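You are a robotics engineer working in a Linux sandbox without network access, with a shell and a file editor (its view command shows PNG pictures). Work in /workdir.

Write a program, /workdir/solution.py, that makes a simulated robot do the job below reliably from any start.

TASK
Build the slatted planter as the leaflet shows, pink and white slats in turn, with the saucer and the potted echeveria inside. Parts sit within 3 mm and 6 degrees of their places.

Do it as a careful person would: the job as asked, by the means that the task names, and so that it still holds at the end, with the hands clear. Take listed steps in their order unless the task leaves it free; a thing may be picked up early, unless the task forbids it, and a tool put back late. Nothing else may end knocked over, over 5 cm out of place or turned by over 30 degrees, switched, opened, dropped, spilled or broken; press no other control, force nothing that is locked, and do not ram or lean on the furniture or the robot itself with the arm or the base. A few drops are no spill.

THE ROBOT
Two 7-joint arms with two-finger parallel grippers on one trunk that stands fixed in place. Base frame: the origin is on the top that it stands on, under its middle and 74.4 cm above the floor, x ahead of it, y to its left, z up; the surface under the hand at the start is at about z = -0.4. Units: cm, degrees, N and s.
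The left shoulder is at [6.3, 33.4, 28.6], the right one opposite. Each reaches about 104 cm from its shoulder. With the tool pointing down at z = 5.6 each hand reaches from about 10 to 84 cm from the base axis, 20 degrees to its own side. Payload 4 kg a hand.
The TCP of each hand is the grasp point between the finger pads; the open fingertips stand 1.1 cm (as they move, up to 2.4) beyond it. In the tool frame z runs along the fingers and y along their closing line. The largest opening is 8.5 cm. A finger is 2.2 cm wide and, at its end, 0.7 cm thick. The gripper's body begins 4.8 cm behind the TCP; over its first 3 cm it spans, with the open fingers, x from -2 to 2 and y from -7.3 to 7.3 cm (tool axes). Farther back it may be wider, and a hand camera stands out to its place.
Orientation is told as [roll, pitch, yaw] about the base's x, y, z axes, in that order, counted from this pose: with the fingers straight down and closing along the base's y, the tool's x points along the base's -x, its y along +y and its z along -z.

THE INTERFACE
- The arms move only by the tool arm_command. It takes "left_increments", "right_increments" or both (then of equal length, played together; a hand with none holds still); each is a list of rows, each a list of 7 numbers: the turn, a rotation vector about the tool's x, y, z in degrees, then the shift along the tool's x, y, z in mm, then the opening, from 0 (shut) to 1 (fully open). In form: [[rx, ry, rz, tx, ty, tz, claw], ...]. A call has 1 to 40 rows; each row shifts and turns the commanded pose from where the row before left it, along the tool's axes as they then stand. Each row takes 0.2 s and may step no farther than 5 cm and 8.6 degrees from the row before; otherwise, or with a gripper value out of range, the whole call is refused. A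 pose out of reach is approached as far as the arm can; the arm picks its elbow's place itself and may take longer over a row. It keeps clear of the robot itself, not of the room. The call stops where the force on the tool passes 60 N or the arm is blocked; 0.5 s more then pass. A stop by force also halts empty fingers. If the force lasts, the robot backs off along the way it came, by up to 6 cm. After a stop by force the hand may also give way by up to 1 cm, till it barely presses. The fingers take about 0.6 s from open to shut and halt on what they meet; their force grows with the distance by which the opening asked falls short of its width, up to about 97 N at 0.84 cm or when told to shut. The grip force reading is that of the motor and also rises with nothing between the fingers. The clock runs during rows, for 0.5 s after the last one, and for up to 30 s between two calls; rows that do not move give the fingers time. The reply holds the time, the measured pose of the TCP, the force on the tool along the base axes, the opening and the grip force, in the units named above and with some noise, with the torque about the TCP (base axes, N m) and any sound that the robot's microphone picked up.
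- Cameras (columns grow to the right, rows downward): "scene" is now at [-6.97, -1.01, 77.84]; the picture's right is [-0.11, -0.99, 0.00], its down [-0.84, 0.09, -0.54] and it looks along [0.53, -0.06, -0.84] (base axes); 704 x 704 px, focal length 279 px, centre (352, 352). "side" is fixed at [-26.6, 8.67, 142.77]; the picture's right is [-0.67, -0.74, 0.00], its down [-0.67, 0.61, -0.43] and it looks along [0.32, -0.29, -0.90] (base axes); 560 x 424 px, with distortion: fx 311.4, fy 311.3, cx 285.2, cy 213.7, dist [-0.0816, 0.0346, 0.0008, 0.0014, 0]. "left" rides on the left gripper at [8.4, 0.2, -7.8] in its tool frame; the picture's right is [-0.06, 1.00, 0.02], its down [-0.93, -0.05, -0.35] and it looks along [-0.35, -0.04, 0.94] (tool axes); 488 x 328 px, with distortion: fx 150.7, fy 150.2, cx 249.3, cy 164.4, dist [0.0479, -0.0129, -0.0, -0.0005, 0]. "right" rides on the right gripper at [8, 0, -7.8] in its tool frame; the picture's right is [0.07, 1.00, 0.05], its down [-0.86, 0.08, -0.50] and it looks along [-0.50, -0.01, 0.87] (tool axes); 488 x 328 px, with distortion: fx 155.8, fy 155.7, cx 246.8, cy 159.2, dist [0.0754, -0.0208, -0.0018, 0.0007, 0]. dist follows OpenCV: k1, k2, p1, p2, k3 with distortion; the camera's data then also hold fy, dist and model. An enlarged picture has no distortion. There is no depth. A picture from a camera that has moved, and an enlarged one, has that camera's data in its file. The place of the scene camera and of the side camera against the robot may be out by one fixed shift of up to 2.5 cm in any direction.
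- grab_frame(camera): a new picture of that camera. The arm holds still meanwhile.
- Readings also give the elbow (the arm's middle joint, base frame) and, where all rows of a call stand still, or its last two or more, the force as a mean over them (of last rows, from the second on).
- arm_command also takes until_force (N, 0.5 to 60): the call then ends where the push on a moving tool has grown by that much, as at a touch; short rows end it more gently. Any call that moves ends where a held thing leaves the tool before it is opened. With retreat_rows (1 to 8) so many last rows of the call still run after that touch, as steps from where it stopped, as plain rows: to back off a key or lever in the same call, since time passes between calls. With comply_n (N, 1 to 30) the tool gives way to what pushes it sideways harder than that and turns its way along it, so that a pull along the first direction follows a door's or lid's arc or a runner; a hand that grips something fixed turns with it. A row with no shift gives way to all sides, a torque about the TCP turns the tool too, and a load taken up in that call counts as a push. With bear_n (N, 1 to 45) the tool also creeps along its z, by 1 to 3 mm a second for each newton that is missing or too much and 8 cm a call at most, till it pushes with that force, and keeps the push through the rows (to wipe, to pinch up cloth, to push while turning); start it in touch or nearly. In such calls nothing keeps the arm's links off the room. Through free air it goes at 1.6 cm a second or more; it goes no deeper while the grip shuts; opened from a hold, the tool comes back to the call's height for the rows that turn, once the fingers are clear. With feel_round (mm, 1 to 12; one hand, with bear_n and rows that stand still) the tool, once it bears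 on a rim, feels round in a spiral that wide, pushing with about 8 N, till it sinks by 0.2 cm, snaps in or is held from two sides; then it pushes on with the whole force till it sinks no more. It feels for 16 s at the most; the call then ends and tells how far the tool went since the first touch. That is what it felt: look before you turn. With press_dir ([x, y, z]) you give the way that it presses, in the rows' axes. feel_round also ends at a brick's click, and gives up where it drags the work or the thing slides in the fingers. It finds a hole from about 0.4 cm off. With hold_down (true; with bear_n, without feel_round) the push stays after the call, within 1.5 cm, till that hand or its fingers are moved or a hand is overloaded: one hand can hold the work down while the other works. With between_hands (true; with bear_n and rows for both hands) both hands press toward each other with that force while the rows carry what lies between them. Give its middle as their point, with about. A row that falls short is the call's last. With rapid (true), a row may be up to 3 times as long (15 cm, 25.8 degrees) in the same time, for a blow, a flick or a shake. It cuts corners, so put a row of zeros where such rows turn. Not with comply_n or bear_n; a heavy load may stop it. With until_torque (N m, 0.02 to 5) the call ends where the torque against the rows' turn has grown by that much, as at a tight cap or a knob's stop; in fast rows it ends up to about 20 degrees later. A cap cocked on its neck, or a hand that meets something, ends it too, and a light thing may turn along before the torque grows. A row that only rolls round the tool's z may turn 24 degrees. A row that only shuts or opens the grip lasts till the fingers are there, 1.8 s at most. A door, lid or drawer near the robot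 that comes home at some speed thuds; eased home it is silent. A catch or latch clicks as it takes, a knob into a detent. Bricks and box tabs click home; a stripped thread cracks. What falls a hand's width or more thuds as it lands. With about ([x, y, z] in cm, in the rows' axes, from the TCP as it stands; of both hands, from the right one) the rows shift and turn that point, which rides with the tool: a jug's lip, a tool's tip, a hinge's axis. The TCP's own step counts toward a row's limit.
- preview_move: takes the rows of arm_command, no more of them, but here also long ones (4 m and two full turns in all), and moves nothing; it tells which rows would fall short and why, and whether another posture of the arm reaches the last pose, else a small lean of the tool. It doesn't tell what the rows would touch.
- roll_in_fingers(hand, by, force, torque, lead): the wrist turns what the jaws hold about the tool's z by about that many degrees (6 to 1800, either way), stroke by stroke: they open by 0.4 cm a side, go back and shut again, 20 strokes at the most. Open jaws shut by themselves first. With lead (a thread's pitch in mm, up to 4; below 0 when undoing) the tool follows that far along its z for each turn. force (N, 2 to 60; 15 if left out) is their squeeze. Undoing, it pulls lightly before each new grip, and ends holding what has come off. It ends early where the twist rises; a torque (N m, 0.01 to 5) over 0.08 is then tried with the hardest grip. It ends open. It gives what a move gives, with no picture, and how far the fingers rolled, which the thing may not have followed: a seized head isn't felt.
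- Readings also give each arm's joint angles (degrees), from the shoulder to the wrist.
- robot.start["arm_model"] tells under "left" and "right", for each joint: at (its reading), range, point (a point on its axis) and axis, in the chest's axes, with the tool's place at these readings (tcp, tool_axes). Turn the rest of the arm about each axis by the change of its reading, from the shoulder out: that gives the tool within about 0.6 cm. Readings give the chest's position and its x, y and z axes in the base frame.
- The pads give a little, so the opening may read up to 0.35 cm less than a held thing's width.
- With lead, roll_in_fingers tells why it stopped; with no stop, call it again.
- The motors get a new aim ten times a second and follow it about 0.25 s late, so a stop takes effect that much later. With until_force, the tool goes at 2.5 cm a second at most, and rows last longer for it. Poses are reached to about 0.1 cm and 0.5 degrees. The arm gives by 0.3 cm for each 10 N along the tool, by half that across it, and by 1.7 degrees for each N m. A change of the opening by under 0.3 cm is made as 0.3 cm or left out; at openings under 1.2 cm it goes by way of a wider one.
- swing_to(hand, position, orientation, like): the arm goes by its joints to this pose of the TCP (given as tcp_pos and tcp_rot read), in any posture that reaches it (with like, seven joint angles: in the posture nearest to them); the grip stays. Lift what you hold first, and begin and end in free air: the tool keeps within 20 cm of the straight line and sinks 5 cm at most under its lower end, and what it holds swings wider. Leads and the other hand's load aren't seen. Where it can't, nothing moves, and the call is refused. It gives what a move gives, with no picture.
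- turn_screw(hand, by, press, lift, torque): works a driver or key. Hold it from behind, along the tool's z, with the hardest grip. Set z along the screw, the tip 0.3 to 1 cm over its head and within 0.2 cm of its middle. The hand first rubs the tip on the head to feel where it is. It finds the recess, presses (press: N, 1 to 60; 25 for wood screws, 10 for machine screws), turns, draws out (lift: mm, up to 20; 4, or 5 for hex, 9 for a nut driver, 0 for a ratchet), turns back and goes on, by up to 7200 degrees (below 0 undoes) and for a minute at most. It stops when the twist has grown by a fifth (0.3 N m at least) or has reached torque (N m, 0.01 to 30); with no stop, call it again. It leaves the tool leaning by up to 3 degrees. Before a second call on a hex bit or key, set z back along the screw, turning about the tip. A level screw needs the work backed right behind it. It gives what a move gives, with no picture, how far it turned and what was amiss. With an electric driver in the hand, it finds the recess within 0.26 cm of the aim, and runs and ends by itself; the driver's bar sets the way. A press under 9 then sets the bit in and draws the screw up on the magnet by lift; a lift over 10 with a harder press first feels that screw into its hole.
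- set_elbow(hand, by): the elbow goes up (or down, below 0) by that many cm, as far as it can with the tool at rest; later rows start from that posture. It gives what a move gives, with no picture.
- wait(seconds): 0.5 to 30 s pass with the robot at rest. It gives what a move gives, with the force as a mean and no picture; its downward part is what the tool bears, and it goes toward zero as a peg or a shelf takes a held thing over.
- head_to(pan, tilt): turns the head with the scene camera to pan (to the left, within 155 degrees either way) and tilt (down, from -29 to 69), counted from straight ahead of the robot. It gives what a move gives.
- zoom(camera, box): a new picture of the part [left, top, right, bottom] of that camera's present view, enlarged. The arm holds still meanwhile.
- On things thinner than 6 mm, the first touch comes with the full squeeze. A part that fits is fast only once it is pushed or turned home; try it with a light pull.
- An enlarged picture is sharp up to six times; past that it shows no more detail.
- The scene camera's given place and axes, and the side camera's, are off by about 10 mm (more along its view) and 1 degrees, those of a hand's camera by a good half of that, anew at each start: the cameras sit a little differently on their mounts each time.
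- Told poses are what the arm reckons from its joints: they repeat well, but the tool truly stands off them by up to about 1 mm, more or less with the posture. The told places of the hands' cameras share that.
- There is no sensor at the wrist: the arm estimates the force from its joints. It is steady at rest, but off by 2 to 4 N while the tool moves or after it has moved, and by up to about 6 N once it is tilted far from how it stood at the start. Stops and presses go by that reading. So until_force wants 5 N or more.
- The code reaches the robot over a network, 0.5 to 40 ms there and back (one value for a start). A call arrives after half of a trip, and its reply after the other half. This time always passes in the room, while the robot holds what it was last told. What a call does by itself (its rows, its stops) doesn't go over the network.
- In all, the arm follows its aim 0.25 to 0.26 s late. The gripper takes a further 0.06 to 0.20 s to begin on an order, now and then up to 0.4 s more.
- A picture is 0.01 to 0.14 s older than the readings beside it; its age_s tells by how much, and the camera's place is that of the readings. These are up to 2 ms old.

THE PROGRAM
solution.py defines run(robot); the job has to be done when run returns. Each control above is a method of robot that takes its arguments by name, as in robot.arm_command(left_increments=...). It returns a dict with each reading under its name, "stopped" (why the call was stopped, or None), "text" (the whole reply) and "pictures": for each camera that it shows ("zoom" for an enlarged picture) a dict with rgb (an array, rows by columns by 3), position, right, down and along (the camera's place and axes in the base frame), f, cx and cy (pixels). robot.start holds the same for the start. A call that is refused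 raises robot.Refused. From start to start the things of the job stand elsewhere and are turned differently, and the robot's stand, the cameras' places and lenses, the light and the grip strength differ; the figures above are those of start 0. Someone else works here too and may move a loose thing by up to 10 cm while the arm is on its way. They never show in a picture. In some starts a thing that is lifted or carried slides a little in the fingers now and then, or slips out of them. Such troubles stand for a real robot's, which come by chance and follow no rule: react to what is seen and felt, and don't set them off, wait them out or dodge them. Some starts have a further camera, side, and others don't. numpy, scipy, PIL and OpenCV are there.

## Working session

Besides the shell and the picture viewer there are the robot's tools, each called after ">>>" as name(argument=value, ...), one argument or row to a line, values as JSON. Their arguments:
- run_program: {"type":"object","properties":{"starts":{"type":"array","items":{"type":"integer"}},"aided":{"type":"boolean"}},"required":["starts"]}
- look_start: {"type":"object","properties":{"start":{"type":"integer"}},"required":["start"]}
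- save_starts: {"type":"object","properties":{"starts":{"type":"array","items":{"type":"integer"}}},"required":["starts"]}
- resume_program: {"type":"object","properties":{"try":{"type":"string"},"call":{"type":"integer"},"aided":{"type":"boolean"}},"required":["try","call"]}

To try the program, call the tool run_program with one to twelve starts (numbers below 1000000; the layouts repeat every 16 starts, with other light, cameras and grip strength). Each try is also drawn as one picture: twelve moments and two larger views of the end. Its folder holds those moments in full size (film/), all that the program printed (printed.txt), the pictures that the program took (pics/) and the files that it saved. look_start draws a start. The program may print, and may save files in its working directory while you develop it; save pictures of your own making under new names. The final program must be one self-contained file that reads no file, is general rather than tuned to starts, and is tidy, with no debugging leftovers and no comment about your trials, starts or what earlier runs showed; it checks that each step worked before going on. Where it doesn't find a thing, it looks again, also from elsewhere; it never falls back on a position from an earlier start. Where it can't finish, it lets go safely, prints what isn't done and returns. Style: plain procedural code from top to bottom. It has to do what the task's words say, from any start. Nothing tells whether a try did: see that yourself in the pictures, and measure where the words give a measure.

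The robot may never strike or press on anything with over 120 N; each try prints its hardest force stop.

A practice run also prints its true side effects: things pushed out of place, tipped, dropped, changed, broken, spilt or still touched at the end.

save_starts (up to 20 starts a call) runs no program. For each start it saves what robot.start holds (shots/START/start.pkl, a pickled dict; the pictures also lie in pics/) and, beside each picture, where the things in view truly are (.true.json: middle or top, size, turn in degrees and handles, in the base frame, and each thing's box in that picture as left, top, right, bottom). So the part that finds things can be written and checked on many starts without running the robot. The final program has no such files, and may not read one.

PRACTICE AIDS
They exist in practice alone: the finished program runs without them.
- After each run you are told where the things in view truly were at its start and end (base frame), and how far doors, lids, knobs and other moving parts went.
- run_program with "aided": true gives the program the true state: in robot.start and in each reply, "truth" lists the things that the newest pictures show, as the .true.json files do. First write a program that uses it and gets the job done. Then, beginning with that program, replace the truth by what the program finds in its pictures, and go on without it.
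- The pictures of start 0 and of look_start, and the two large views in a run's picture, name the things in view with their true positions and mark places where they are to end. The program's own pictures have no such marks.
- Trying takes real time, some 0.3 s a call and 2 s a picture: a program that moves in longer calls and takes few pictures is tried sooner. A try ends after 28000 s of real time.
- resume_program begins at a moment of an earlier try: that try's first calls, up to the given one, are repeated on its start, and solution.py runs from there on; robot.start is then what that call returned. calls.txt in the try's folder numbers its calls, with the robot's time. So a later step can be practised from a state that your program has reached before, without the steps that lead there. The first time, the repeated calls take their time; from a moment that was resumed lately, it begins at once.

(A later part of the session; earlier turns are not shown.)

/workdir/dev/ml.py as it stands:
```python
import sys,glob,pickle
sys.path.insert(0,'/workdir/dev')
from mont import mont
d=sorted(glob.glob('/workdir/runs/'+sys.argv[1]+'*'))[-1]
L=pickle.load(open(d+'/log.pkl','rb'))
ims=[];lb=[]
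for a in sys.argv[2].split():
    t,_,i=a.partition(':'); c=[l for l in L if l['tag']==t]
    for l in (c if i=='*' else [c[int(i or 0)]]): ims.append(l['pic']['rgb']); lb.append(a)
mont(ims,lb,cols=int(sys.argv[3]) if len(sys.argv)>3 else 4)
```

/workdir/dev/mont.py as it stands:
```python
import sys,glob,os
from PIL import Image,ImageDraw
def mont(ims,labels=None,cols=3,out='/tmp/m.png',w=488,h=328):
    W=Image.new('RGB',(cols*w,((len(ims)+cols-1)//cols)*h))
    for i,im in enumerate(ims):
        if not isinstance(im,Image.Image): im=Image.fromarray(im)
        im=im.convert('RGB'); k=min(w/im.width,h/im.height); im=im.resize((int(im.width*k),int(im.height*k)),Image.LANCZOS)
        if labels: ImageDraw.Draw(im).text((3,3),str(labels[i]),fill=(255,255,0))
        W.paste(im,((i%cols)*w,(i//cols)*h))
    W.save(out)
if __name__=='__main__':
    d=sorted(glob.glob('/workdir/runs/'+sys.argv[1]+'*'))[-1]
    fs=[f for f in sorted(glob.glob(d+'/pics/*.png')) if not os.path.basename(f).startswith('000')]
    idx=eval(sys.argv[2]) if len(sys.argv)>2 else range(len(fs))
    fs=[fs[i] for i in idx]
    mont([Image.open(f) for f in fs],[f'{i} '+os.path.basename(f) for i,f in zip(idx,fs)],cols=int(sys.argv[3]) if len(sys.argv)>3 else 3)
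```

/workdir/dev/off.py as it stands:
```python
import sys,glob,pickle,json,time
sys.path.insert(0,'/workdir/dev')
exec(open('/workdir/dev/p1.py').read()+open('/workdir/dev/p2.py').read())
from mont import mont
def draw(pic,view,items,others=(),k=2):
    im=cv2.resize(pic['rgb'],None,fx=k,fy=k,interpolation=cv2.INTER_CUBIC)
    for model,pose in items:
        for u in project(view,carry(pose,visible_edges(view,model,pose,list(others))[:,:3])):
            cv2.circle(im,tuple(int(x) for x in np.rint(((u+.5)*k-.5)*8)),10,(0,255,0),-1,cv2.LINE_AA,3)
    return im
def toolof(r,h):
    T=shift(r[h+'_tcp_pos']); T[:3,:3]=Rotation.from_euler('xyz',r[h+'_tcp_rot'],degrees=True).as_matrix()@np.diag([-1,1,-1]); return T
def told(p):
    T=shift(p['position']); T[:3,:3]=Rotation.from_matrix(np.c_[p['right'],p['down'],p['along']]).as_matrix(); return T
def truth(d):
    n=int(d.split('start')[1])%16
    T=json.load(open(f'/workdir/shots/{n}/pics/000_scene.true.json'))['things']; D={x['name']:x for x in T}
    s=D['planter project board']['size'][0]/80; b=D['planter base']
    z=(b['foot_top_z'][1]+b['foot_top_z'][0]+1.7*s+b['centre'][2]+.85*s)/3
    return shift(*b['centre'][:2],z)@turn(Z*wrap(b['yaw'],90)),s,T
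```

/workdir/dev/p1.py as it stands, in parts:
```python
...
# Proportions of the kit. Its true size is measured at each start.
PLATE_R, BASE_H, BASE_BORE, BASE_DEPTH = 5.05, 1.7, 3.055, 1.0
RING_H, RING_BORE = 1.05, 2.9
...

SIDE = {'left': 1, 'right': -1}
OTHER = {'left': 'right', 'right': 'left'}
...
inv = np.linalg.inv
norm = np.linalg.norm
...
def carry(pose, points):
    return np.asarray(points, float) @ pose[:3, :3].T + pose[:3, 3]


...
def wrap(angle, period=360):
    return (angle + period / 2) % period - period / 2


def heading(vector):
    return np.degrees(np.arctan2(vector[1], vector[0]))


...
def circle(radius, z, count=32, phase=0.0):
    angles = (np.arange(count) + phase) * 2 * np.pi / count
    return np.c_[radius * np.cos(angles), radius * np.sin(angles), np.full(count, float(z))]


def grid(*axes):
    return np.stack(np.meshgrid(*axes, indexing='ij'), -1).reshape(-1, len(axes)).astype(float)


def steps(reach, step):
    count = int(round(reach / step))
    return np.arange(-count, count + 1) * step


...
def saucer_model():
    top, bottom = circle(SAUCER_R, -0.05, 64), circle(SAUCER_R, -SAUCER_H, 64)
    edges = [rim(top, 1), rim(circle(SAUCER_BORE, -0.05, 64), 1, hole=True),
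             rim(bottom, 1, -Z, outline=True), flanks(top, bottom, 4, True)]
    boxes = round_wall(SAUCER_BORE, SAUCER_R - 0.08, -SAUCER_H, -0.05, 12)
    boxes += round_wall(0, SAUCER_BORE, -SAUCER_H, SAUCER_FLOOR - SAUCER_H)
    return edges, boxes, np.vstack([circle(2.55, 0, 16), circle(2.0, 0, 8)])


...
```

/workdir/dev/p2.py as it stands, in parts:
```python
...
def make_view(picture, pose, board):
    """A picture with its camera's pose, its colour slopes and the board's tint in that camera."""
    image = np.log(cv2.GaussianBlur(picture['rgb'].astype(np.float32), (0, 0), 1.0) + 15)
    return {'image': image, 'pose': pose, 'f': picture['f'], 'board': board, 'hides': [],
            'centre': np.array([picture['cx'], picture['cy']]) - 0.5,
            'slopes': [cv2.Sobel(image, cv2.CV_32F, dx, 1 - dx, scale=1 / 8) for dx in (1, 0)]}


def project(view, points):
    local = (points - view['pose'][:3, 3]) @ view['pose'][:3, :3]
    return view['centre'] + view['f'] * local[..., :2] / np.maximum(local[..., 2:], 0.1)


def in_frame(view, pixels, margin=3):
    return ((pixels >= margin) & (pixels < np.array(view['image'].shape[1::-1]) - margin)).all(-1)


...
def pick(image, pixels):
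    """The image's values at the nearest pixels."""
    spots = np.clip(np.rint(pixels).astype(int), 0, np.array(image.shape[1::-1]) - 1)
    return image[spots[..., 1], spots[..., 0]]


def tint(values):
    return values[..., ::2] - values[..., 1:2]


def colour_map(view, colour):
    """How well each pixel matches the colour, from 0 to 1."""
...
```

```bash
cd /workdir; cat dev/lib0.py dev/e2.py; cat dev/t1.py
```

```text
import numpy as np, cv2, pickle, time
from scipy.spatial.transform import Rotation as Rot
DOWN=np.diag([-1.,1.,-1.])
S={}
def rz(a): return Rot.from_euler('z',a,degrees=True).as_matrix()
def ori(yaw,pitch=0,roll=0): return rz(yaw)@Rot.from_euler('xy',[roll,pitch],degrees=True).as_matrix()@DOWN
def init(robot):
    S['robot']=robot; S['r']=robot.start; S['claw']={h:min(1,robot.start[h+'_grip_width']/8.5) for h in('left','right')}; S['log']=[]
    S['cmd']={h:pose(h) for h in('left','right')}
def pose(h,r=None):
    r=r or S['r']
    return np.array(r[h+'_tcp_pos'],float),Rot.from_euler('xyz',r[h+'_tcp_rot'],degrees=True).as_matrix()@DOWN
def show(h,tag=''):
    r=S['r']; print(tag,'t',r['t'],r[h+'_tcp_pos'],r[h+'_tcp_rot'],'F',r[h+'_ft_force'],'w',r[h+'_grip_width'],r[h+'_finger_force'],'J',r[h+'_joint angles'],bool(r['stopped']))
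def move(h,p=None,R=None,claw=None,step=4.,turn=8.,still=0,meas=False,**kw):
    p0,R0=pose(h) if meas else S['cmd'][h]
    p=p0 if p is None else np.array(p,float); R=R0 if R is None else R
    if claw is not None: S['claw'][h]=claw
    w=Rot.from_matrix(R0.T@R).as_rotvec(degrees=True)
    n=int(max(1,np.ceil(np.linalg.norm(p-p0)/step),np.ceil(np.linalg.norm(w)/turn)))
    rows=[]
    for i in range(n):
        Ri=R0@Rot.from_rotvec(w*i/n,degrees=True).as_matrix()
        rows.append([*(w/n),*(Ri.T@(p-p0)*10/n),S['claw'][h]])
    rows+=[[0]*6+[S['claw'][h]]]*still
    rows=[[float(x) for x in r] for r in rows]
    for i in range(0,len(rows),40):
        S['r']=S['robot'].arm_command(**{h+'_increments':rows[i:i+40]},**kw)
        r=S['r']; x={k:v for k,v in r.items() if k not in S['robot'].start and 'joints allow' not in k and 'as much as was asked' not in str(v)+k}
        if x or (r['stopped'] and 'as much as' not in r['stopped']): print('EVENT',r['t'],r[h+'_tcp_pos'],r[h+'_grip_width'],x,r['stopped'])
        if S['r']['stopped']: break
    S['cmd'][h]=pose(h) if (S['r']['stopped'] or 'bear_n' in kw) else (p,R)
    pm,Rm=pose(h)
    if np.linalg.norm(pm-S['cmd'][h][0])>1 or Rot.from_matrix(Rm.T@S['cmd'][h][1]).magnitude()>.06:
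        print('SHORT',p,S['r'][h+'_joint angles']); S['cmd'][h]=(pm,Rm)
    return S['r']
def proj(c,P):
    d=np.asarray(P,float)-c['position']; z=d@c['along']; x=d@c['right']/z; y=d@c['down']/z
    if 'dist' in c:
        k1,k2,p1,p2,k3=c['dist']; r=x*x+y*y; g=1+k1*r+k2*r*r+k3*r**3
        x,y=x*g+2*p1*x*y+p2*(r+2*x*x),y*g+p1*(r+2*y*y)+2*p2*x*y
    return np.stack([c['cx']+c['f']*x,c['cy']+c.get('fy',c['f'])*y],-1)
def camnow(h):
    st=S.get('first',S['robot'].start); c=dict(st['pictures'][h])
    if h in('left','right'):
        p0,R0=pose(h,st); p,R=pose(h); D=R@R0.T
        c['position']=p+D@(c['position']-p0)
        for k in('right','down','along'): c[k]=D@c[k]
    return c
def zoom(h,P,rad,tag=''):
    c=camnow(h); H,W=c['rgb'].shape[:2]
    u,v=proj(c,P); z=(np.array(P)-c['position'])@c['along']
    hh=min(H/2,max(H/12,rad*c['f']/z)); hw=hh*W/H
    u=np.clip(u,hw,W-hw); v=np.clip(v,hh,H-hh)
    box=[int(round(x)) for x in(u-hw,v-hh,u+hw,v+hh)]
    r=S['robot'].zoom(camera=h,box=box)
    S['log'].append(dict(tag=tag,cam=h,pic=r['pictures']['zoom'],box=box,r={k:v for k,v in S['r'].items() if k not in('pictures','arm_model')}))
    return r
def grab(h,tag=''):
    r=S['robot'].grab_frame(camera=h)
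    S['log'].append(dict(tag=tag,cam=h,pic=r['pictures'][h],r={k:v for k,v in S['r'].items() if k not in('pictures','arm_model')}))
    return r
def save(): pickle.dump(S['log'],open('log.pkl','wb'))
SIDE={'left':1,'right':-1}
def wrap(a,m=360): return (a+m/2)%m-m/2
def neutral(h,p): return np.degrees(np.arctan2(p[1]-33*SIDE[h],p[0]-6))+180*SIDE[h]
def near(y,ref,m): return ref+wrap(y-ref,m)
def park(h):
    p=[36,44*SIDE[h],27]; az=np.degrees(np.arctan2(11,30)); y=120*SIDE[h]
    S['r']=S['robot'].swing_to(hand=h,position=p,orientation=[0,0,y],like=[-az,10,0,110,0,60,180+az-120])
    S['cmd'][h]=(np.array(p,float),ori(y))
def home(h):
    move(h,[36,44*SIDE[h],27],ori(120*SIDE[h])); j=S['r'][h+'_joint angles']
    try: S['r']=S['robot'].set_elbow(hand=h,by=10)
    except Exception as e: print(e)
    print('home',j,S['r'][h+'_joint angles'])
def ext(w): return 2.4-1.3*(w/8.5)**2
def T(r,name,p):
    c=[x for x in r['truth'] if name in x['name']]
    return min(c,key=lambda x:np.linalg.norm(np.array(x['centre'])-p)) if c else None
def fine(h,p,R):
    move(h,p,R,still=1)
    for i in range(2):
        pm,Rm=pose(h)
        if np.linalg.norm((pm-p)[:2])<.03: break
        move(h,S['cmd'][h][0]+(p-pm),still=1)
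def inhand(h,name,tag,off=(0,0,2.),rad=3):
    p,R=pose(h); r=zoom(h,p+R@off,rad,tag); S['log'][-1]['truth']=r['truth']
    t=T(r,name,p)
    if t is None: print('   ',tag,'NOT SEEN'); return None
    o=R.T@(np.array(t['centre'])-p); print('   ',tag,S['r']['t'],o.round(2),'tilt',t['tilt'],'w',S['r'][h+'_grip_width']); return o
def Z(h,P,rad,tag):
    r=zoom(h,P,rad,tag); S['log'][-1]['truth']=r['truth']; return r
def run(robot):
    try: job(robot)
    finally: save(); print('\n'*3000)
def job(robot):
    init(robot)
    for h in SIDE:
        try: park(h)
        except Exception as e:
            print('PARK',e); move(h,[42,36*SIDE[h],34]); park(h)
        show(h)
    robot.head_to(pan=0,tilt=60)
    r=grab('scene','over'); S['first']=dict(robot.start); S['first']['pictures']=dict(robot.start['pictures'],scene=r['pictures']['scene'])
    r=robot.start
    t=T(r,'planter base',0); B=np.array(t['centre'][:2]+[t['foot_top_z'][1]]); b=wrap(t['yaw'],90)
    s=T(r,'project board',0)['size'][0]/80; z0=t['foot_top_z'][0]
    slats=[x for x in r['truth'] if 'slat' in x['name']]
    Z('scene',T(r,'leaflet',0)['centre'],25,'leaflet')
    Z('scene',[35,0,0],48,'board')
    for h in('left','right'):
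        for yaw,tilt,d in((50,0,9),(130,0,16),(210,0,9),(130,-20,10),(130,0,8)):
            y=yaw*SIDE[h]; R=ori(y,tilt)
            move(h,B+R@[-3,0,-d],R,still=1); Z(h,B,6.5,'calib')
        for w in (0,):
            move(h,B+[0,0,2.5],claw=w/8.5,still=2); move(h,B+[0,0,0],step=.2,until_force=6); print('touch',w,(pose(h)[0][2]-B[2]).round(2),S['r'][h+'_ft_force'],bool(S['r']['stopped'])); move(h,B+[0,0,2.5])
        move(h,B+[0,0,14],claw=1); show(h)
        if h=='left': home(h)
    # saucer
    h='right'
    P=np.array(T(Z('scene',[35,0,0],48,'board'),'saucer',0)['centre'])
    for i in range(3):
        R=ori(b-180 if P[0]<42 else b-90)
        move(h,[P[0],P[1],15],R,still=1); r=Z(h,P,5,'saucer')
        t=T(r,'saucer',0) or T(grab(h),'saucer',0); Q=np.array(t['centre'])
        if np.linalg.norm(Q-P)<.3: break
        P=Q
    zt=z0+1.25*s+ext(5.6*s)
    move(h,[P[0],P[1],zt+2],claw=.85); fine(h,np.array([P[0],P[1],zt]),R); inhand(h,'saucer','saucer_pre',rad=4)
    move(h,claw=(5.55*s-.35)/8.5,still=2); show(h,'saucer grip')
    move(h,[P[0],P[1],13]); inhand(h,'saucer','saucer_held',rad=4)
    move(h,[B[0],B[1],13]); move(h,[B[0],B[1],zt+2.4],still=1); o=inhand(h,'saucer','saucer_hover',rad=6)
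    if o is not None and np.linalg.norm(o)<4:
        d=R@o; fine(h,np.array([B[0]-d[0],B[1]-d[1],zt+2.2]),R)
        move(h,S['cmd'][h][0]-[0,0,2],step=.2,until_force=8); show(h,'saucer down %.2f'%(pose(h)[0][2]-zt))
    move(h,claw=.85); move(h,[B[0],B[1],16]); Z(h,B,6.5,'saucer_done')
    for col,ks in(('pink',[0,2,4,6]),('white',[1,3,5,7])):
        todo=sorted([x for x in slats if col in x['name']],key=lambda x:-SIDE[h]*x['centre'][1])
        for t,k in zip(todo,ks):
            P=np.array(t['centre']); g='left' if P[1]>B[1] else 'right'
            if g!=h: home(h); h=g
            print(col,k,h)
            R=ori(b+90*SIDE[h]); top=t['foot_top_z'][1]; G=np.array([P[0],P[1],top+.1])
            move(h,G+R@[-6,0,-7.5]+rz(b)@[8,0,0],R,claw=.3,still=1); Z(h,P,4,'slat_side')
            move(h,G+[0,0,4],still=1); Z(h,P,4,'slat_pre')
            fine(h,G,R); move(h,claw=0,still=1); inhand(h,'slat','slat_grip')
            move(h,G+[0,0,7.5],step=2.5); inhand(h,'slat','slat_lift')
            p=B+rz(b)@[-9,0,13.5]; move(h,p,still=1); Z('scene',p-[0,0,6],10,'slat_show')
            Q=B+rz(b+45*k)@[RS*s,0,0]; R=ori(near(b+45*k+90,112*SIDE[h],180))
            move(h,Q+[0,0,13.5],R); fine(h,Q+[0,0,6.8*s+.1+1.0],R)
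            o=inhand(h,'slat','slat_hover'); Z(h,B,6.5,'base_hover')
            if S['r'][h+'_grip_width']<.3: print('LOST'); move(h,Q+[0,0,14]); Z('scene',[35,0,0],48,'lost'); continue
            move(h,S['cmd'][h][0]-[0,0,2.6],step=.3,until_force=8); print('    depth %.2f'%(Q[2]+6.8*s+.1-pose(h)[0][2]),S['r'][h+'_ft_force'],bool(S['r']['stopped']))
            move(h,claw=.17); move(h,Q+[0,0,14],step=3); r=Z(h,B+[0,0,3],7,'slat_done'); t=T(r,'slat',Q+[0,0,2.4])
            print('    placed',(rz(-b-45*k)@(np.array(t['centre'])-B)/s).round(2),t['tilt'])
    if h!='left': home(h); h='left'
    else: home(h)
    P=np.array(T(Z('scene',[35,0,0],48,'board'),'top ring',0)['centre'])
    for i in range(3):
        move(h,[P[0],P[1],15],ori(120),claw=.45,still=1); r=Z(h,P,6.5,'ring')
        t=T(r,'top ring',0) or T(grab(h),'top ring',0); Q=np.array(t['centre'])
        if np.linalg.norm(Q-P)<.3: break
        P=Q
    y=near(t['yaw'],b+170,45); R=ori(y); top=t['foot_top_z'][1]
    G=np.array([P[0],P[1],top-1.0*s+ext(2)])-R@[0,4.03*s,0]
    move(h,G+[0,0,10],R,still=1); Z(h,P,6.5,'ring')
    fine(h,G,R); inhand(h,'top ring','ring_pre',(0,4,1.5),6); move(h,claw=.15,still=2); show(h,'ring grip')
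    move(h,G+[0,0,10],step=2.5); inhand(h,'top ring','ring_held',(0,4,1.5),6)
    R=ori(b+135); ztop=B[2]+5.8*s
    Q=np.array([B[0],B[1],ztop+ext(2)+1.0])-R@[0,4.03*s,0]
    move(h,Q+[0,0,2],R); fine(h,Q,R); o=inhand(h,'top ring','ring_hover',(0,4,4),7); Z('scene',B,10,'ring_show')
    if S['r'][h+'_grip_width']>1.5:
        move(h,S['cmd'][h][0]-[0,0,2.8],step=.2,until_force=8); show(h,'ring down %.2f'%(Q[2]-pose(h)[0][2])); inhand(h,'top ring','ring_down',(0,4,1.5),6)
    move(h,claw=.4); move(h,Q+[0,0,7]); move(h,B+R@[-3,0,-15],still=1); r=Z(h,B+[0,0,4],7,'ring_done'); print(T(r,'top ring',0),B)
    home(h); h='right'
    P=np.array(T(Z('scene',[35,0,0],48,'board'),'echev',0)['centre'])
    for i in range(3):
        R=ori(b-180 if P[0]<42 else b-90)
        move(h,[P[0],P[1],18],R,claw=1,still=1); r=Z(h,P,6,'pot')
        t=T(r,'echev',0) or T(grab(h),'echev',0); Q=np.array(t['centre'])
        if np.linalg.norm(Q-P)<.3: break
        P=Q
    move(h,np.array([P[0],P[1],18])+R@[-8,0,0],still=1); Z(h,P,5,'pot'); move(h,[P[0],P[1],16])
    zt=z0+(POT-1.0)*s+ext(5.4*s)
    fine(h,np.array([P[0],P[1],zt]),R); inhand(h,'echev','pot_pre',rad=5)
    move(h,claw=(5.4*s-.35)/8.5,still=2); show(h,'pot grip')
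    move(h,[P[0],P[1],zt+9],step=2.5); inhand(h,'echev','pot_held',rad=5)
    move(h,[B[0],B[1],zt+9],still=1); o=inhand(h,'echev','pot_hover',(0,0,5),7); Z('scene',B+[0,0,8],10,'pot_show')
    if o is not None and np.linalg.norm(o)<6:
        d=R@o; fine(h,np.array([B[0]-d[0],B[1]-d[1],zt+8.5]),R)
        move(h,S['cmd'][h][0]-[0,0,8.5],step=.4,until_force=8); show(h,'pot down %.2f'%(pose(h)[0][2]-zt))
    move(h,claw=1); move(h,[B[0],B[1],21]); Z(h,B+[0,0,5],7,'pot_done'); home(h)
    r=Z('scene',B,10,'end')
    for x in r['truth']:
        if 'size' in x and np.linalg.norm(np.array(x['centre'])-B)<8: print(x['name'],(rz(-b)@(np.array(x['centre'])-B)/s).round(2),x['tilt'],((np.array(x['foot_top_z'])-B[2])/s).round(2))
RS=3.92; POT=8.0
exec(open('/workdir/dev/off.py').read())
M=make_models(1); out={}
np.set_printoptions(precision=2,suppress=True,linewidth=200)
for d in sorted(glob.glob('/workdir/runs/00[78]*')):
    L=pickle.load(open(d+'/log.pkl','rb')); B,s,_=truth(d)
    for h in SIDE:
        C=[];Sg=[];sh=[];t=time.time()
        for l in L:
            if l['tag']=='calib' and l['cam']==h:
                v=make_view(l['pic'],told(l['pic']),0)
                c=search([v],M['base'],[B],grid(steps(1.5,.15),steps(1.5,.15),steps(1,.5)),.15,keep=2)
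                p,q=max((fit([v],M['base'],p,(1,1,1,3,3,3)) for p in c),key=lambda x:x[1])
                C.append(v['pose']); Sg.append(inv(v['pose'])@p); sh.append(q)
        E,Bp,sc,rms=solve_mount(C,Sg); out[d,h]=(E,Bp,sc)
        print(d[-7:],h[0],'%.2f'%min(sh),gap(B,Bp)[[0,1,2,5]],'ds %.4f rms %.2f'%(sc-s,rms),gap(np.eye(4),E))
pickle.dump(out,open('/workdir/dev/cal.pkl','wb')); print(time.time()-t)
```

```bash
cd /workdir; python dev/ml.py 008_start8 "over board:0 slat_pre:0 slat_hover:3 ring_hover pot_hover" 3; ls runs/008_start8 | head -20; python -c "
import pickle
s=pickle.load(open('shots/0/start.pkl','rb'))
print(s.keys()); print(s['arm_model'])"
```

```text
calls.txt
film
film.png
log.pkl
pics
printed.txt
solution.py
dict_keys(['stopped', 'text', 't', 'left_tcp_pos', 'left_tcp_rot', 'left_ft_force', 'left_ft_torque', 'left_grip_width', 'left_finger_force', 'left_joint angles', 'left_elbow', 'right_tcp_pos', 'right_tcp_rot', 'right_ft_force', 'right_ft_torque', 'right_grip_width', 'right_finger_force', 'right_joint angles', 'right_elbow', 'chest position', 'chest axes', 'head pan, tilt', 'pictures', 'arm_model'])
{'left': {'at': [38.52, 32.82, 72.99, 85.37, -31.36, 84.85, -145.35], 'range': [[-175.0, 175.0], [-126.0, 126.0], [-175.0, 175.0], [2.0, 145.0], [-175.0, 175.0], [-117.0, 117.0], [-175.0, 175.0]], 'point': [[6.0, 33.0, -12.83], [6.33, 33.42, 0.0], [15.65, 26.82, 17.68], [24.86, 19.25, 35.03], [42.23, 30.58, 32.82], [50.92, 36.56, 31.86], [50.92, 36.54, 15.12]], 'axis': [[0.0, 0.0, -1.0], [0.6228, 0.7824, 0.0], [0.4241, -0.3376, 0.8403], [-0.4465, 0.7293, 0.5183], [0.8195, 0.5659, -0.0903], [-0.5682, 0.8229, 0.0001], [-0.0004, -0.0002, -1.0]], 'slides': [False, False, False, False, False, False, False], 'tcp': [50.91, 36.54, 0.91], 'tool_axes': [[-1.0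, 0.0005, 0.0004], [0.0005, 1.0, -0.0002], [-0.0004, -0.0002, -1.0]]}, 'right': {'at': [0.32, 21.29, -39.71, 83.19, 13.6, 80.38, 139.61], 'range': [[-175.0, 175.0], [-126.0, 126.0], [-175.0, 175.0], [2.0, 145.0], [-175.0, 175.0], [-117.0, 117.0], [-175.0, 175.0]], 'point': [[6.0, -33.0, -12.83], [6.0, -33.54, 0.0], [13.64, -34.13, 19.61], [20.9, -33.6, 39.36], [36.17, -19.8, 36.03], [44.12, -13.02, 34.26], [44.11, -13.0, 17.52]], 'axis': [[0.0, 0.0, 1.0], [-0.0057, 1.0, 0.0], [-0.363, -0.0021, -0.9318], [-0.5997, 0.7659, 0.232], [-0.7512, -0.6387, 0.1668], [-0.6477, 0.7619, 0.0002], [-0.0002, -0.0004, 1.0]], 'slides': [False, False, False, False, False, False, False], 'tcp': [44.12, -13.0, 3.31], 'tool_axes': [[-1.0, 0.0004, -0.0002], [0.0004, 1.0, 0.0004], [0.0002, 0.0004, -1.0]]}}
```

View /tmp/m.png

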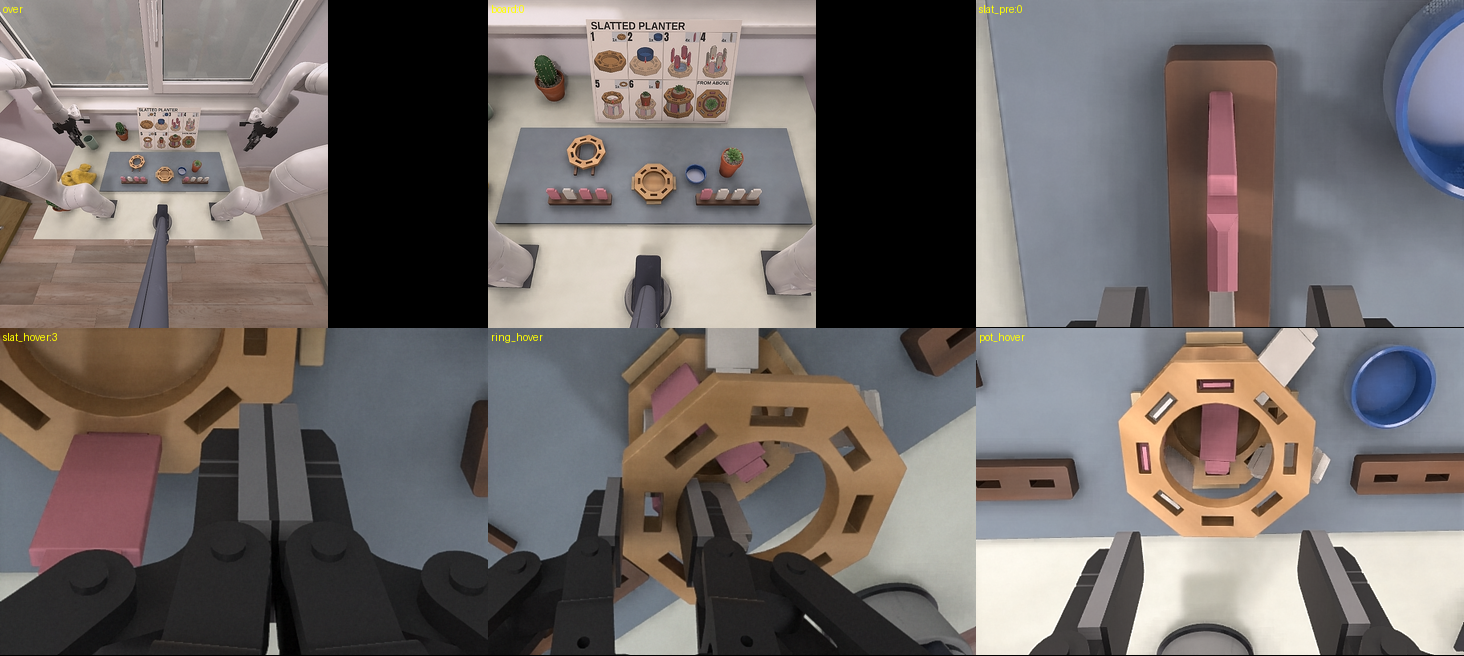

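```bash
cd /workdir; python dev/ml.py 008_start10 "leaflet saucer_hover slat_side:2 slat_lift:2 slat_show:2 slat_hover:6 base_hover:6 slat_done:6 ring_hover ring_show pot_hover pot_done" 4
```

```text
(no output)
```

View /tmp/m.png

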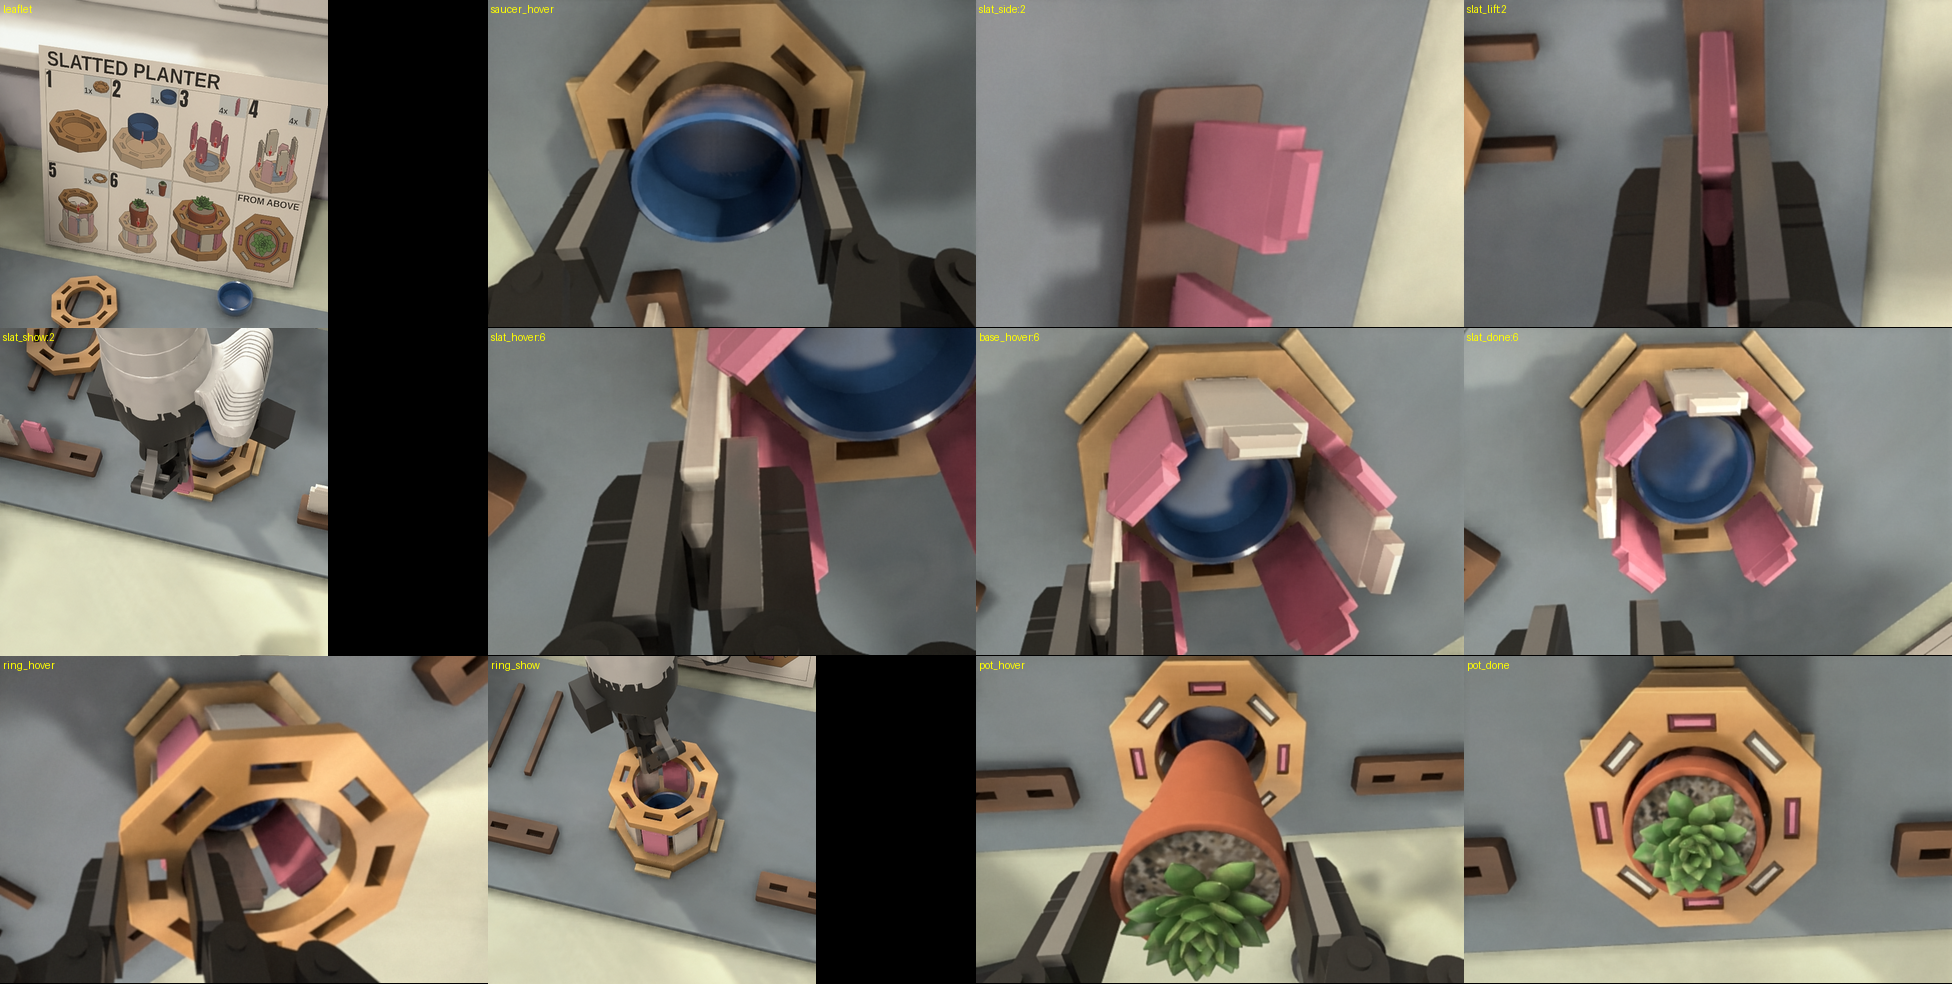

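```bash
cd /workdir; python - <<'E'
import re
s=open('dev/p1.py').read()
a=s.index('PLATE_R, BASE_H'); b=s.index("SIDE = {")
s=s[:a]+'''PLATE_R, BASE_H, BASE_BORE, BASE_DEPTH = 5.05, 1.7, 3.045, 1.0
RING_H, RING_BORE = 1.0, 3.036
SLOT_R, BASE_SLOT, RING_SLOT = 3.913, (1.745, 0.593), (1.783, 0.625)
SLAT_W, SLAT_T, SLAT_L = 2.55, 0.577, 6.78
TENON_W, TENON_L, CHAMFER_W, CHAMFER_L = 1.715, 1.04, 0.188, 0.32
RACK_L, RACK_W, RACK_H, RACK_PITCH = 17.0, 2.83, 1.4, 4.01
SAUCER_R, SAUCER_BORE, SAUCER_H, SAUCER_FLOOR = 2.8, 2.52, 2.1, 0.3
POT_R, POT_BORE, POT_COLLAR, POT_NECK, POT_FOOT, POT_H, PLANT_H = 2.706, 2.39, 1.73, 2.52, 1.96, 8.1, 2.3
BOARD_L, BOARD_W, BOARD_H, BOARD_BACK = 80.0, 29.5, 0.9, 3.8

'''+s[b:]
s=s.replace("top, bottom = circle(SAUCER_R, -0.05, 64), circle(SAUCER_R, -SAUCER_H, 64)","top, bottom = circle(SAUCER_R, -0.05, 64), circle(SAUCER_R, SAUCER_FLOOR - SAUCER_H, 64)")
open('dev/p1.py','w').write(s)
E
cat > dev/t3.py <<'E'
exec(open('/workdir/dev/off.py').read())
np.set_printoptions(precision=2,suppress=True,linewidth=200)
names={}
for n in range(16):
    B,s,T=truth('start%d'%n)
    for x in T:
        if 'size' in x:
            c=carry(inv(B),x['centre']); names.setdefault(x['name'][:14] if 'slat' not in x['name'] else 'slat',[]).append(np.r_[c[0],abs(c[1]),x['foot_top_z'][1]])
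for k,v in names.items(): print(k,len(v),np.min(v,0),np.max(v,0))
print([x for x in T if 'ring' in x['name'] or 'rack' in x['name'] or 'rail' in x['name'] or 'echev' in x['name']][:3])
print([ (round(wrap([x for x in truth('start%d'%n)[2] if 'top ring' in x['name']][0]['yaw']-heading(truth('start%d'%n)[0][:,0]),45))) for n in range(16)])
L=pickle.load(open('runs/008_start10/log.pkl','rb'))
for l in L[::12]: print(l['tag'],l['r']['left_joint angles'],l['r']['right_joint angles'])
E
python dev/t3.py
```

```text
slat 128 [-5.16 12.66  7.  ] [-4.49 26.12  8.2 ]
top ring 16 [ 5.19 17.82  1.8 ] [10.25 21.49  2.7 ]
drip saucer 16 [2.2  0.89 2.  ] [16.89 16.95  2.9 ]
potted echever 16 [ 1.04 20.77 10.  ] [14.6  30.02 11.4 ]
planter leafle 16 [30.44  0.05 25.6 ] [31.33  9.39 26.4 ]
planter projec 16 [3.71 0.   1.4 ] [4.06 0.12 2.2 ]
planter base 16 [-0.   0.   1.6] [0.  0.  2.5]
brush pot 2 [15.96 55.58  9.1 ] [24.47 56.22  9.2 ]
cactus 6 [20.63 32.7  15.5 ] [34.96 56.84 16.  ]
[{'name': 'top ring', 'centre': [36.3, 18.8, 2.0], 'size': [10.1, 10.1, 1.0], 'yaw': -62.0, 'tilt': 0, 'foot_top_z': [1.5, 2.5], 'box': [241, 370, 278, 403]}, {'name': 'potted echeveria', 'centre': [47.7, -21.8, 5.8], 'size': [5.4, 5.4, 10.3], 'yaw': 56.0, 'tilt': 0, 'foot_top_z': [0.6, 10.9], 'box': [372, 309, 389, 336]}]
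[18, -16, 15, 0, 21, -17, -3, -21, 19, 21, 21, -22, 0, -1, 19, 20]
over [-23.3, 4.4, -3.3, 109.2, 0.4, 66.5, 80.0] [-21.5, 4.4, -1.4, 109.2, 0.3, 66.5, 80.0]
calib [-11.8, 4.1, 9.5, 109.8, -1.3, 66.0, 81.7] [49.6, 33.0, -11.0, 106.3, 9.1, 41.5, -15.6]
slat_hover [-11.8, 4.1, 9.5, 109.8, -1.3, 66.0, 81.7] [28.9, 43.3, -38.3, 96.6, 32.8, 52.0, -3.4]
slat_pre [21.1, 15.9, -10.6, 133.6, 5.5, 30.3, 66.7] [-43.6, 5.0, -24.7, 109.2, 2.1, 66.1, 78.0]
slat_hover [51.9, 29.0, 0.4, 113.6, -0.4, 37.5, -38.1] [-43.6, 5.0, -24.7, 109.2, 2.1, 66.1, 78.0]
slat_pre [-32.0, 25.6, -58.4, 134.6, 37.4, 37.4, 47.9] [-43.6, 5.0, -24.7, 109.2, 2.1, 66.1, 78.0]
slat_hover [-57.5, 7.1, -40.6, 108.4, 4.6, 66.3, 75.5] [29.8, 40.5, -44.6, 106.8, 37.9, 48.2, 27.7]
ring [-11.0, 29.3, -37.8, 107.0, 22.2, 51.1, 22.7] [-32.2, 4.7, -13.0, 109.0, 1.3, 66.4, 78.8]
pot_held [-38.4, 4.7, -19.4, 109.1, 1.7, 66.2, 78.3] [10.2, 6.3, -7.1, 127.5, 1.1, 46.4, -31.0]
```

```bash
cd /workdir; cat > dev/t4.py <<'E'
exec(open('/workdir/dev/off.py').read())
np.set_printoptions(precision=2,suppress=True,linewidth=200)
ims=[]
for d in sorted(glob.glob('/workdir/runs/00[78]*')):
    L=pickle.load(open(d+'/log.pkl','rb')); B,s,T=truth(d)
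    l=[x for x in L if x['tag']=='board'][0]
    v=make_view(l['pic'],told(l['pic']),0)
    v['board']=np.median(tint(pick(v['image'],project(v,grid(np.arange(24,46),steps(30,1),[0])))),0)
    print(d[-7:],v['board'],l['pic']['f'])
    o=np.zeros((704,704,3))
    for c,rgb in dict(wood=(255,255,0),pink=(255,0,255),blue=(0,0,255),clay=(255,0,0),white=(120,160,120)).items(): o=np.maximum(o,colour_map(v,c)[...,None]*rgb)
    ims.append(np.vstack([l['pic']['rgb'][230:530],o[230:530].astype(np.uint8)]))
mont(ims[:12],cols=4,w=470,h=400)
E
python dev/t4.py
```

```text
_start0 [-0.07  0.01] 646.3
_start1 [-0.12 -0.05] 647.1
start10 [-0.04 -0.  ] 646.1
start11 [-0.04  0.02] 646.7
start14 [-0.07  0.  ] 647.4
_start2 [-0.01 -0.04] 646.7
_start3 [-0.06  0.02] 646.7
_start4 [-0.09  0.04] 647.1
_start5 [-0.1   0.02] 646.9
_start6 [-0.06  0.1 ] 646.5
_start7 [-0.11  0.  ] 646.6
_start8 [-0.01  0.04] 647.5
_start9 [-0.01 -0.12] 645.8
```

View /tmp/m.png

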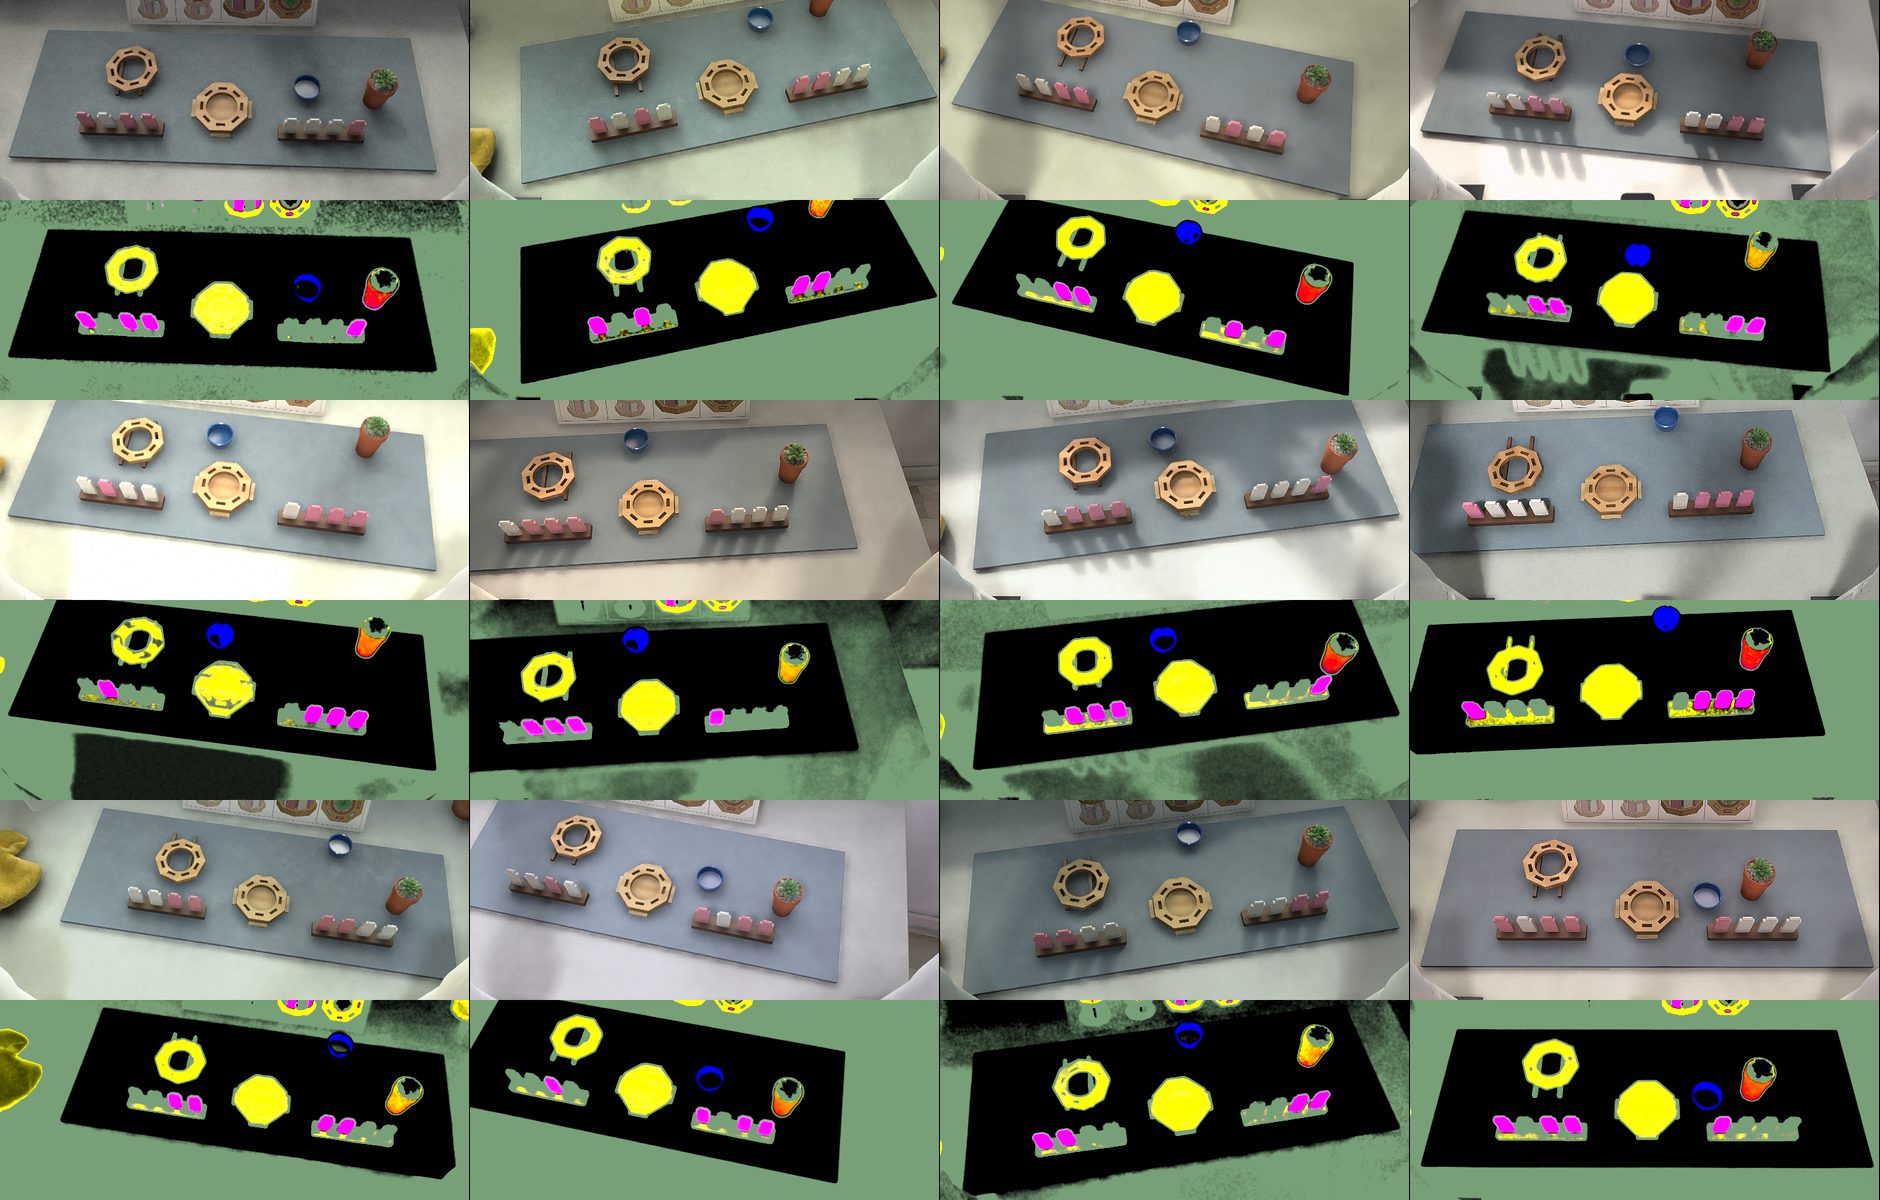

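```bash
cd /workdir; cat > dev/t5.py <<'E'
exec(open('/workdir/dev/off.py').read())
np.set_printoptions(precision=2,suppress=True,linewidth=200)
cal=pickle.load(open('dev/cal.pkl','rb')); A={}
for d in sorted(glob.glob('/workdir/runs/00[78]*')):
    L=pickle.load(open(d+'/log.pkl','rb')); B,s,T=truth(d); bd={}
    for h in SIDE:
        l=[x for x in L if x['tag']=='calib' and x['cam']==h][1]; v=make_view(l['pic'],told(l['pic'])@cal[d,h][0],0)
        px=project(v,carry(B,circle(7.5,-1.7,64))); bd[h]=np.median(pick(v['image'],px[in_frame(v,px)]),0)
    for l in L:
        if l['cam']=='scene' or 'truth' not in l: continue
        h=l['cam']; tc=toolof(l['r'],h)[:3,3]
        def near(n):
            c=[x for x in l['truth'] if n in x['name']]
            return min(c,key=lambda x:norm(np.array(x['centre'])-tc)) if c else None
        if l['tag']=='calib': k='wood'; P=carry(B,circle(4.65*s,0))
        elif l['tag']=='saucer' and near('saucer'): t=near('saucer'); k='blue'; P=circle(2.55*s,t['foot_top_z'][1])+[*t['centre'][:2],0]
        elif l['tag']=='pot' and near('echev') and near('echev')['tilt']<3: t=near('echev'); k='clay'; P=circle(2.55*s,t['foot_top_z'][0]+8.1*s)+[*t['centre'][:2],0]
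        elif l['tag']=='slat_side': t=near('slat'); k=t['name'][:5]; P=grid([0],[-.5,0,.5],steps(2.5,.5))+t['centre']
        else: continue
        v=make_view(l['pic'],told(l['pic'])@cal[d,h][0],0); px=project(v,P); px=px[in_frame(v,px)]
        if len(px)<10: continue
        c=np.median(pick(v['image'],px),0)-bd[h]; t=tint(c)
        A.setdefault(k,[]).append([heading(t),norm(t),c.mean(),t[0]-t[1]])
for k,v in A.items(): print(k,len(v)); print(np.percentile(v,[0,10,50,90,100],axis=0).T)
E
python dev/t5.py
```

```text
wood 130
[[-63.96 -58.79 -53.59 -48.72 -45.59]
 [  0.33   0.38   0.46   0.5    0.53]
 [ -0.09   0.01   0.12   0.27   0.41]
 [  0.45   0.53   0.64   0.69   0.74]]
blue 13
[[112.53 115.34 124.35 131.28 133.17]
 [  0.31   0.32   0.36   0.42   0.43]
 [ -0.62  -0.6   -0.35  -0.21  -0.12]
 [ -0.6   -0.58  -0.5   -0.44  -0.42]]
pink  24
[[-1.33  1.33  8.99 13.29 17.12]
 [ 0.35  0.42  0.46  0.53  0.59]
 [-0.33 -0.29  0.01  0.12  0.52]
 [ 0.29  0.33  0.41  0.44  0.49]]
white 50
[[-68.67 -53.37 -45.79 -32.28 -12.52]
 [  0.05   0.09   0.13   0.17   0.21]
 [ -0.19  -0.1    0.24   0.52   0.69]
 [  0.06   0.13   0.18   0.23   0.3 ]]
clay 24
[[-44.67 -41.97 -34.18 -28.3  -25.71]
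 [  0.56   0.57   0.61   0.67   0.69]
 [ -0.66  -0.46  -0.29  -0.16  -0.05]
 [  0.76   0.78   0.84   0.91   0.97]]
```

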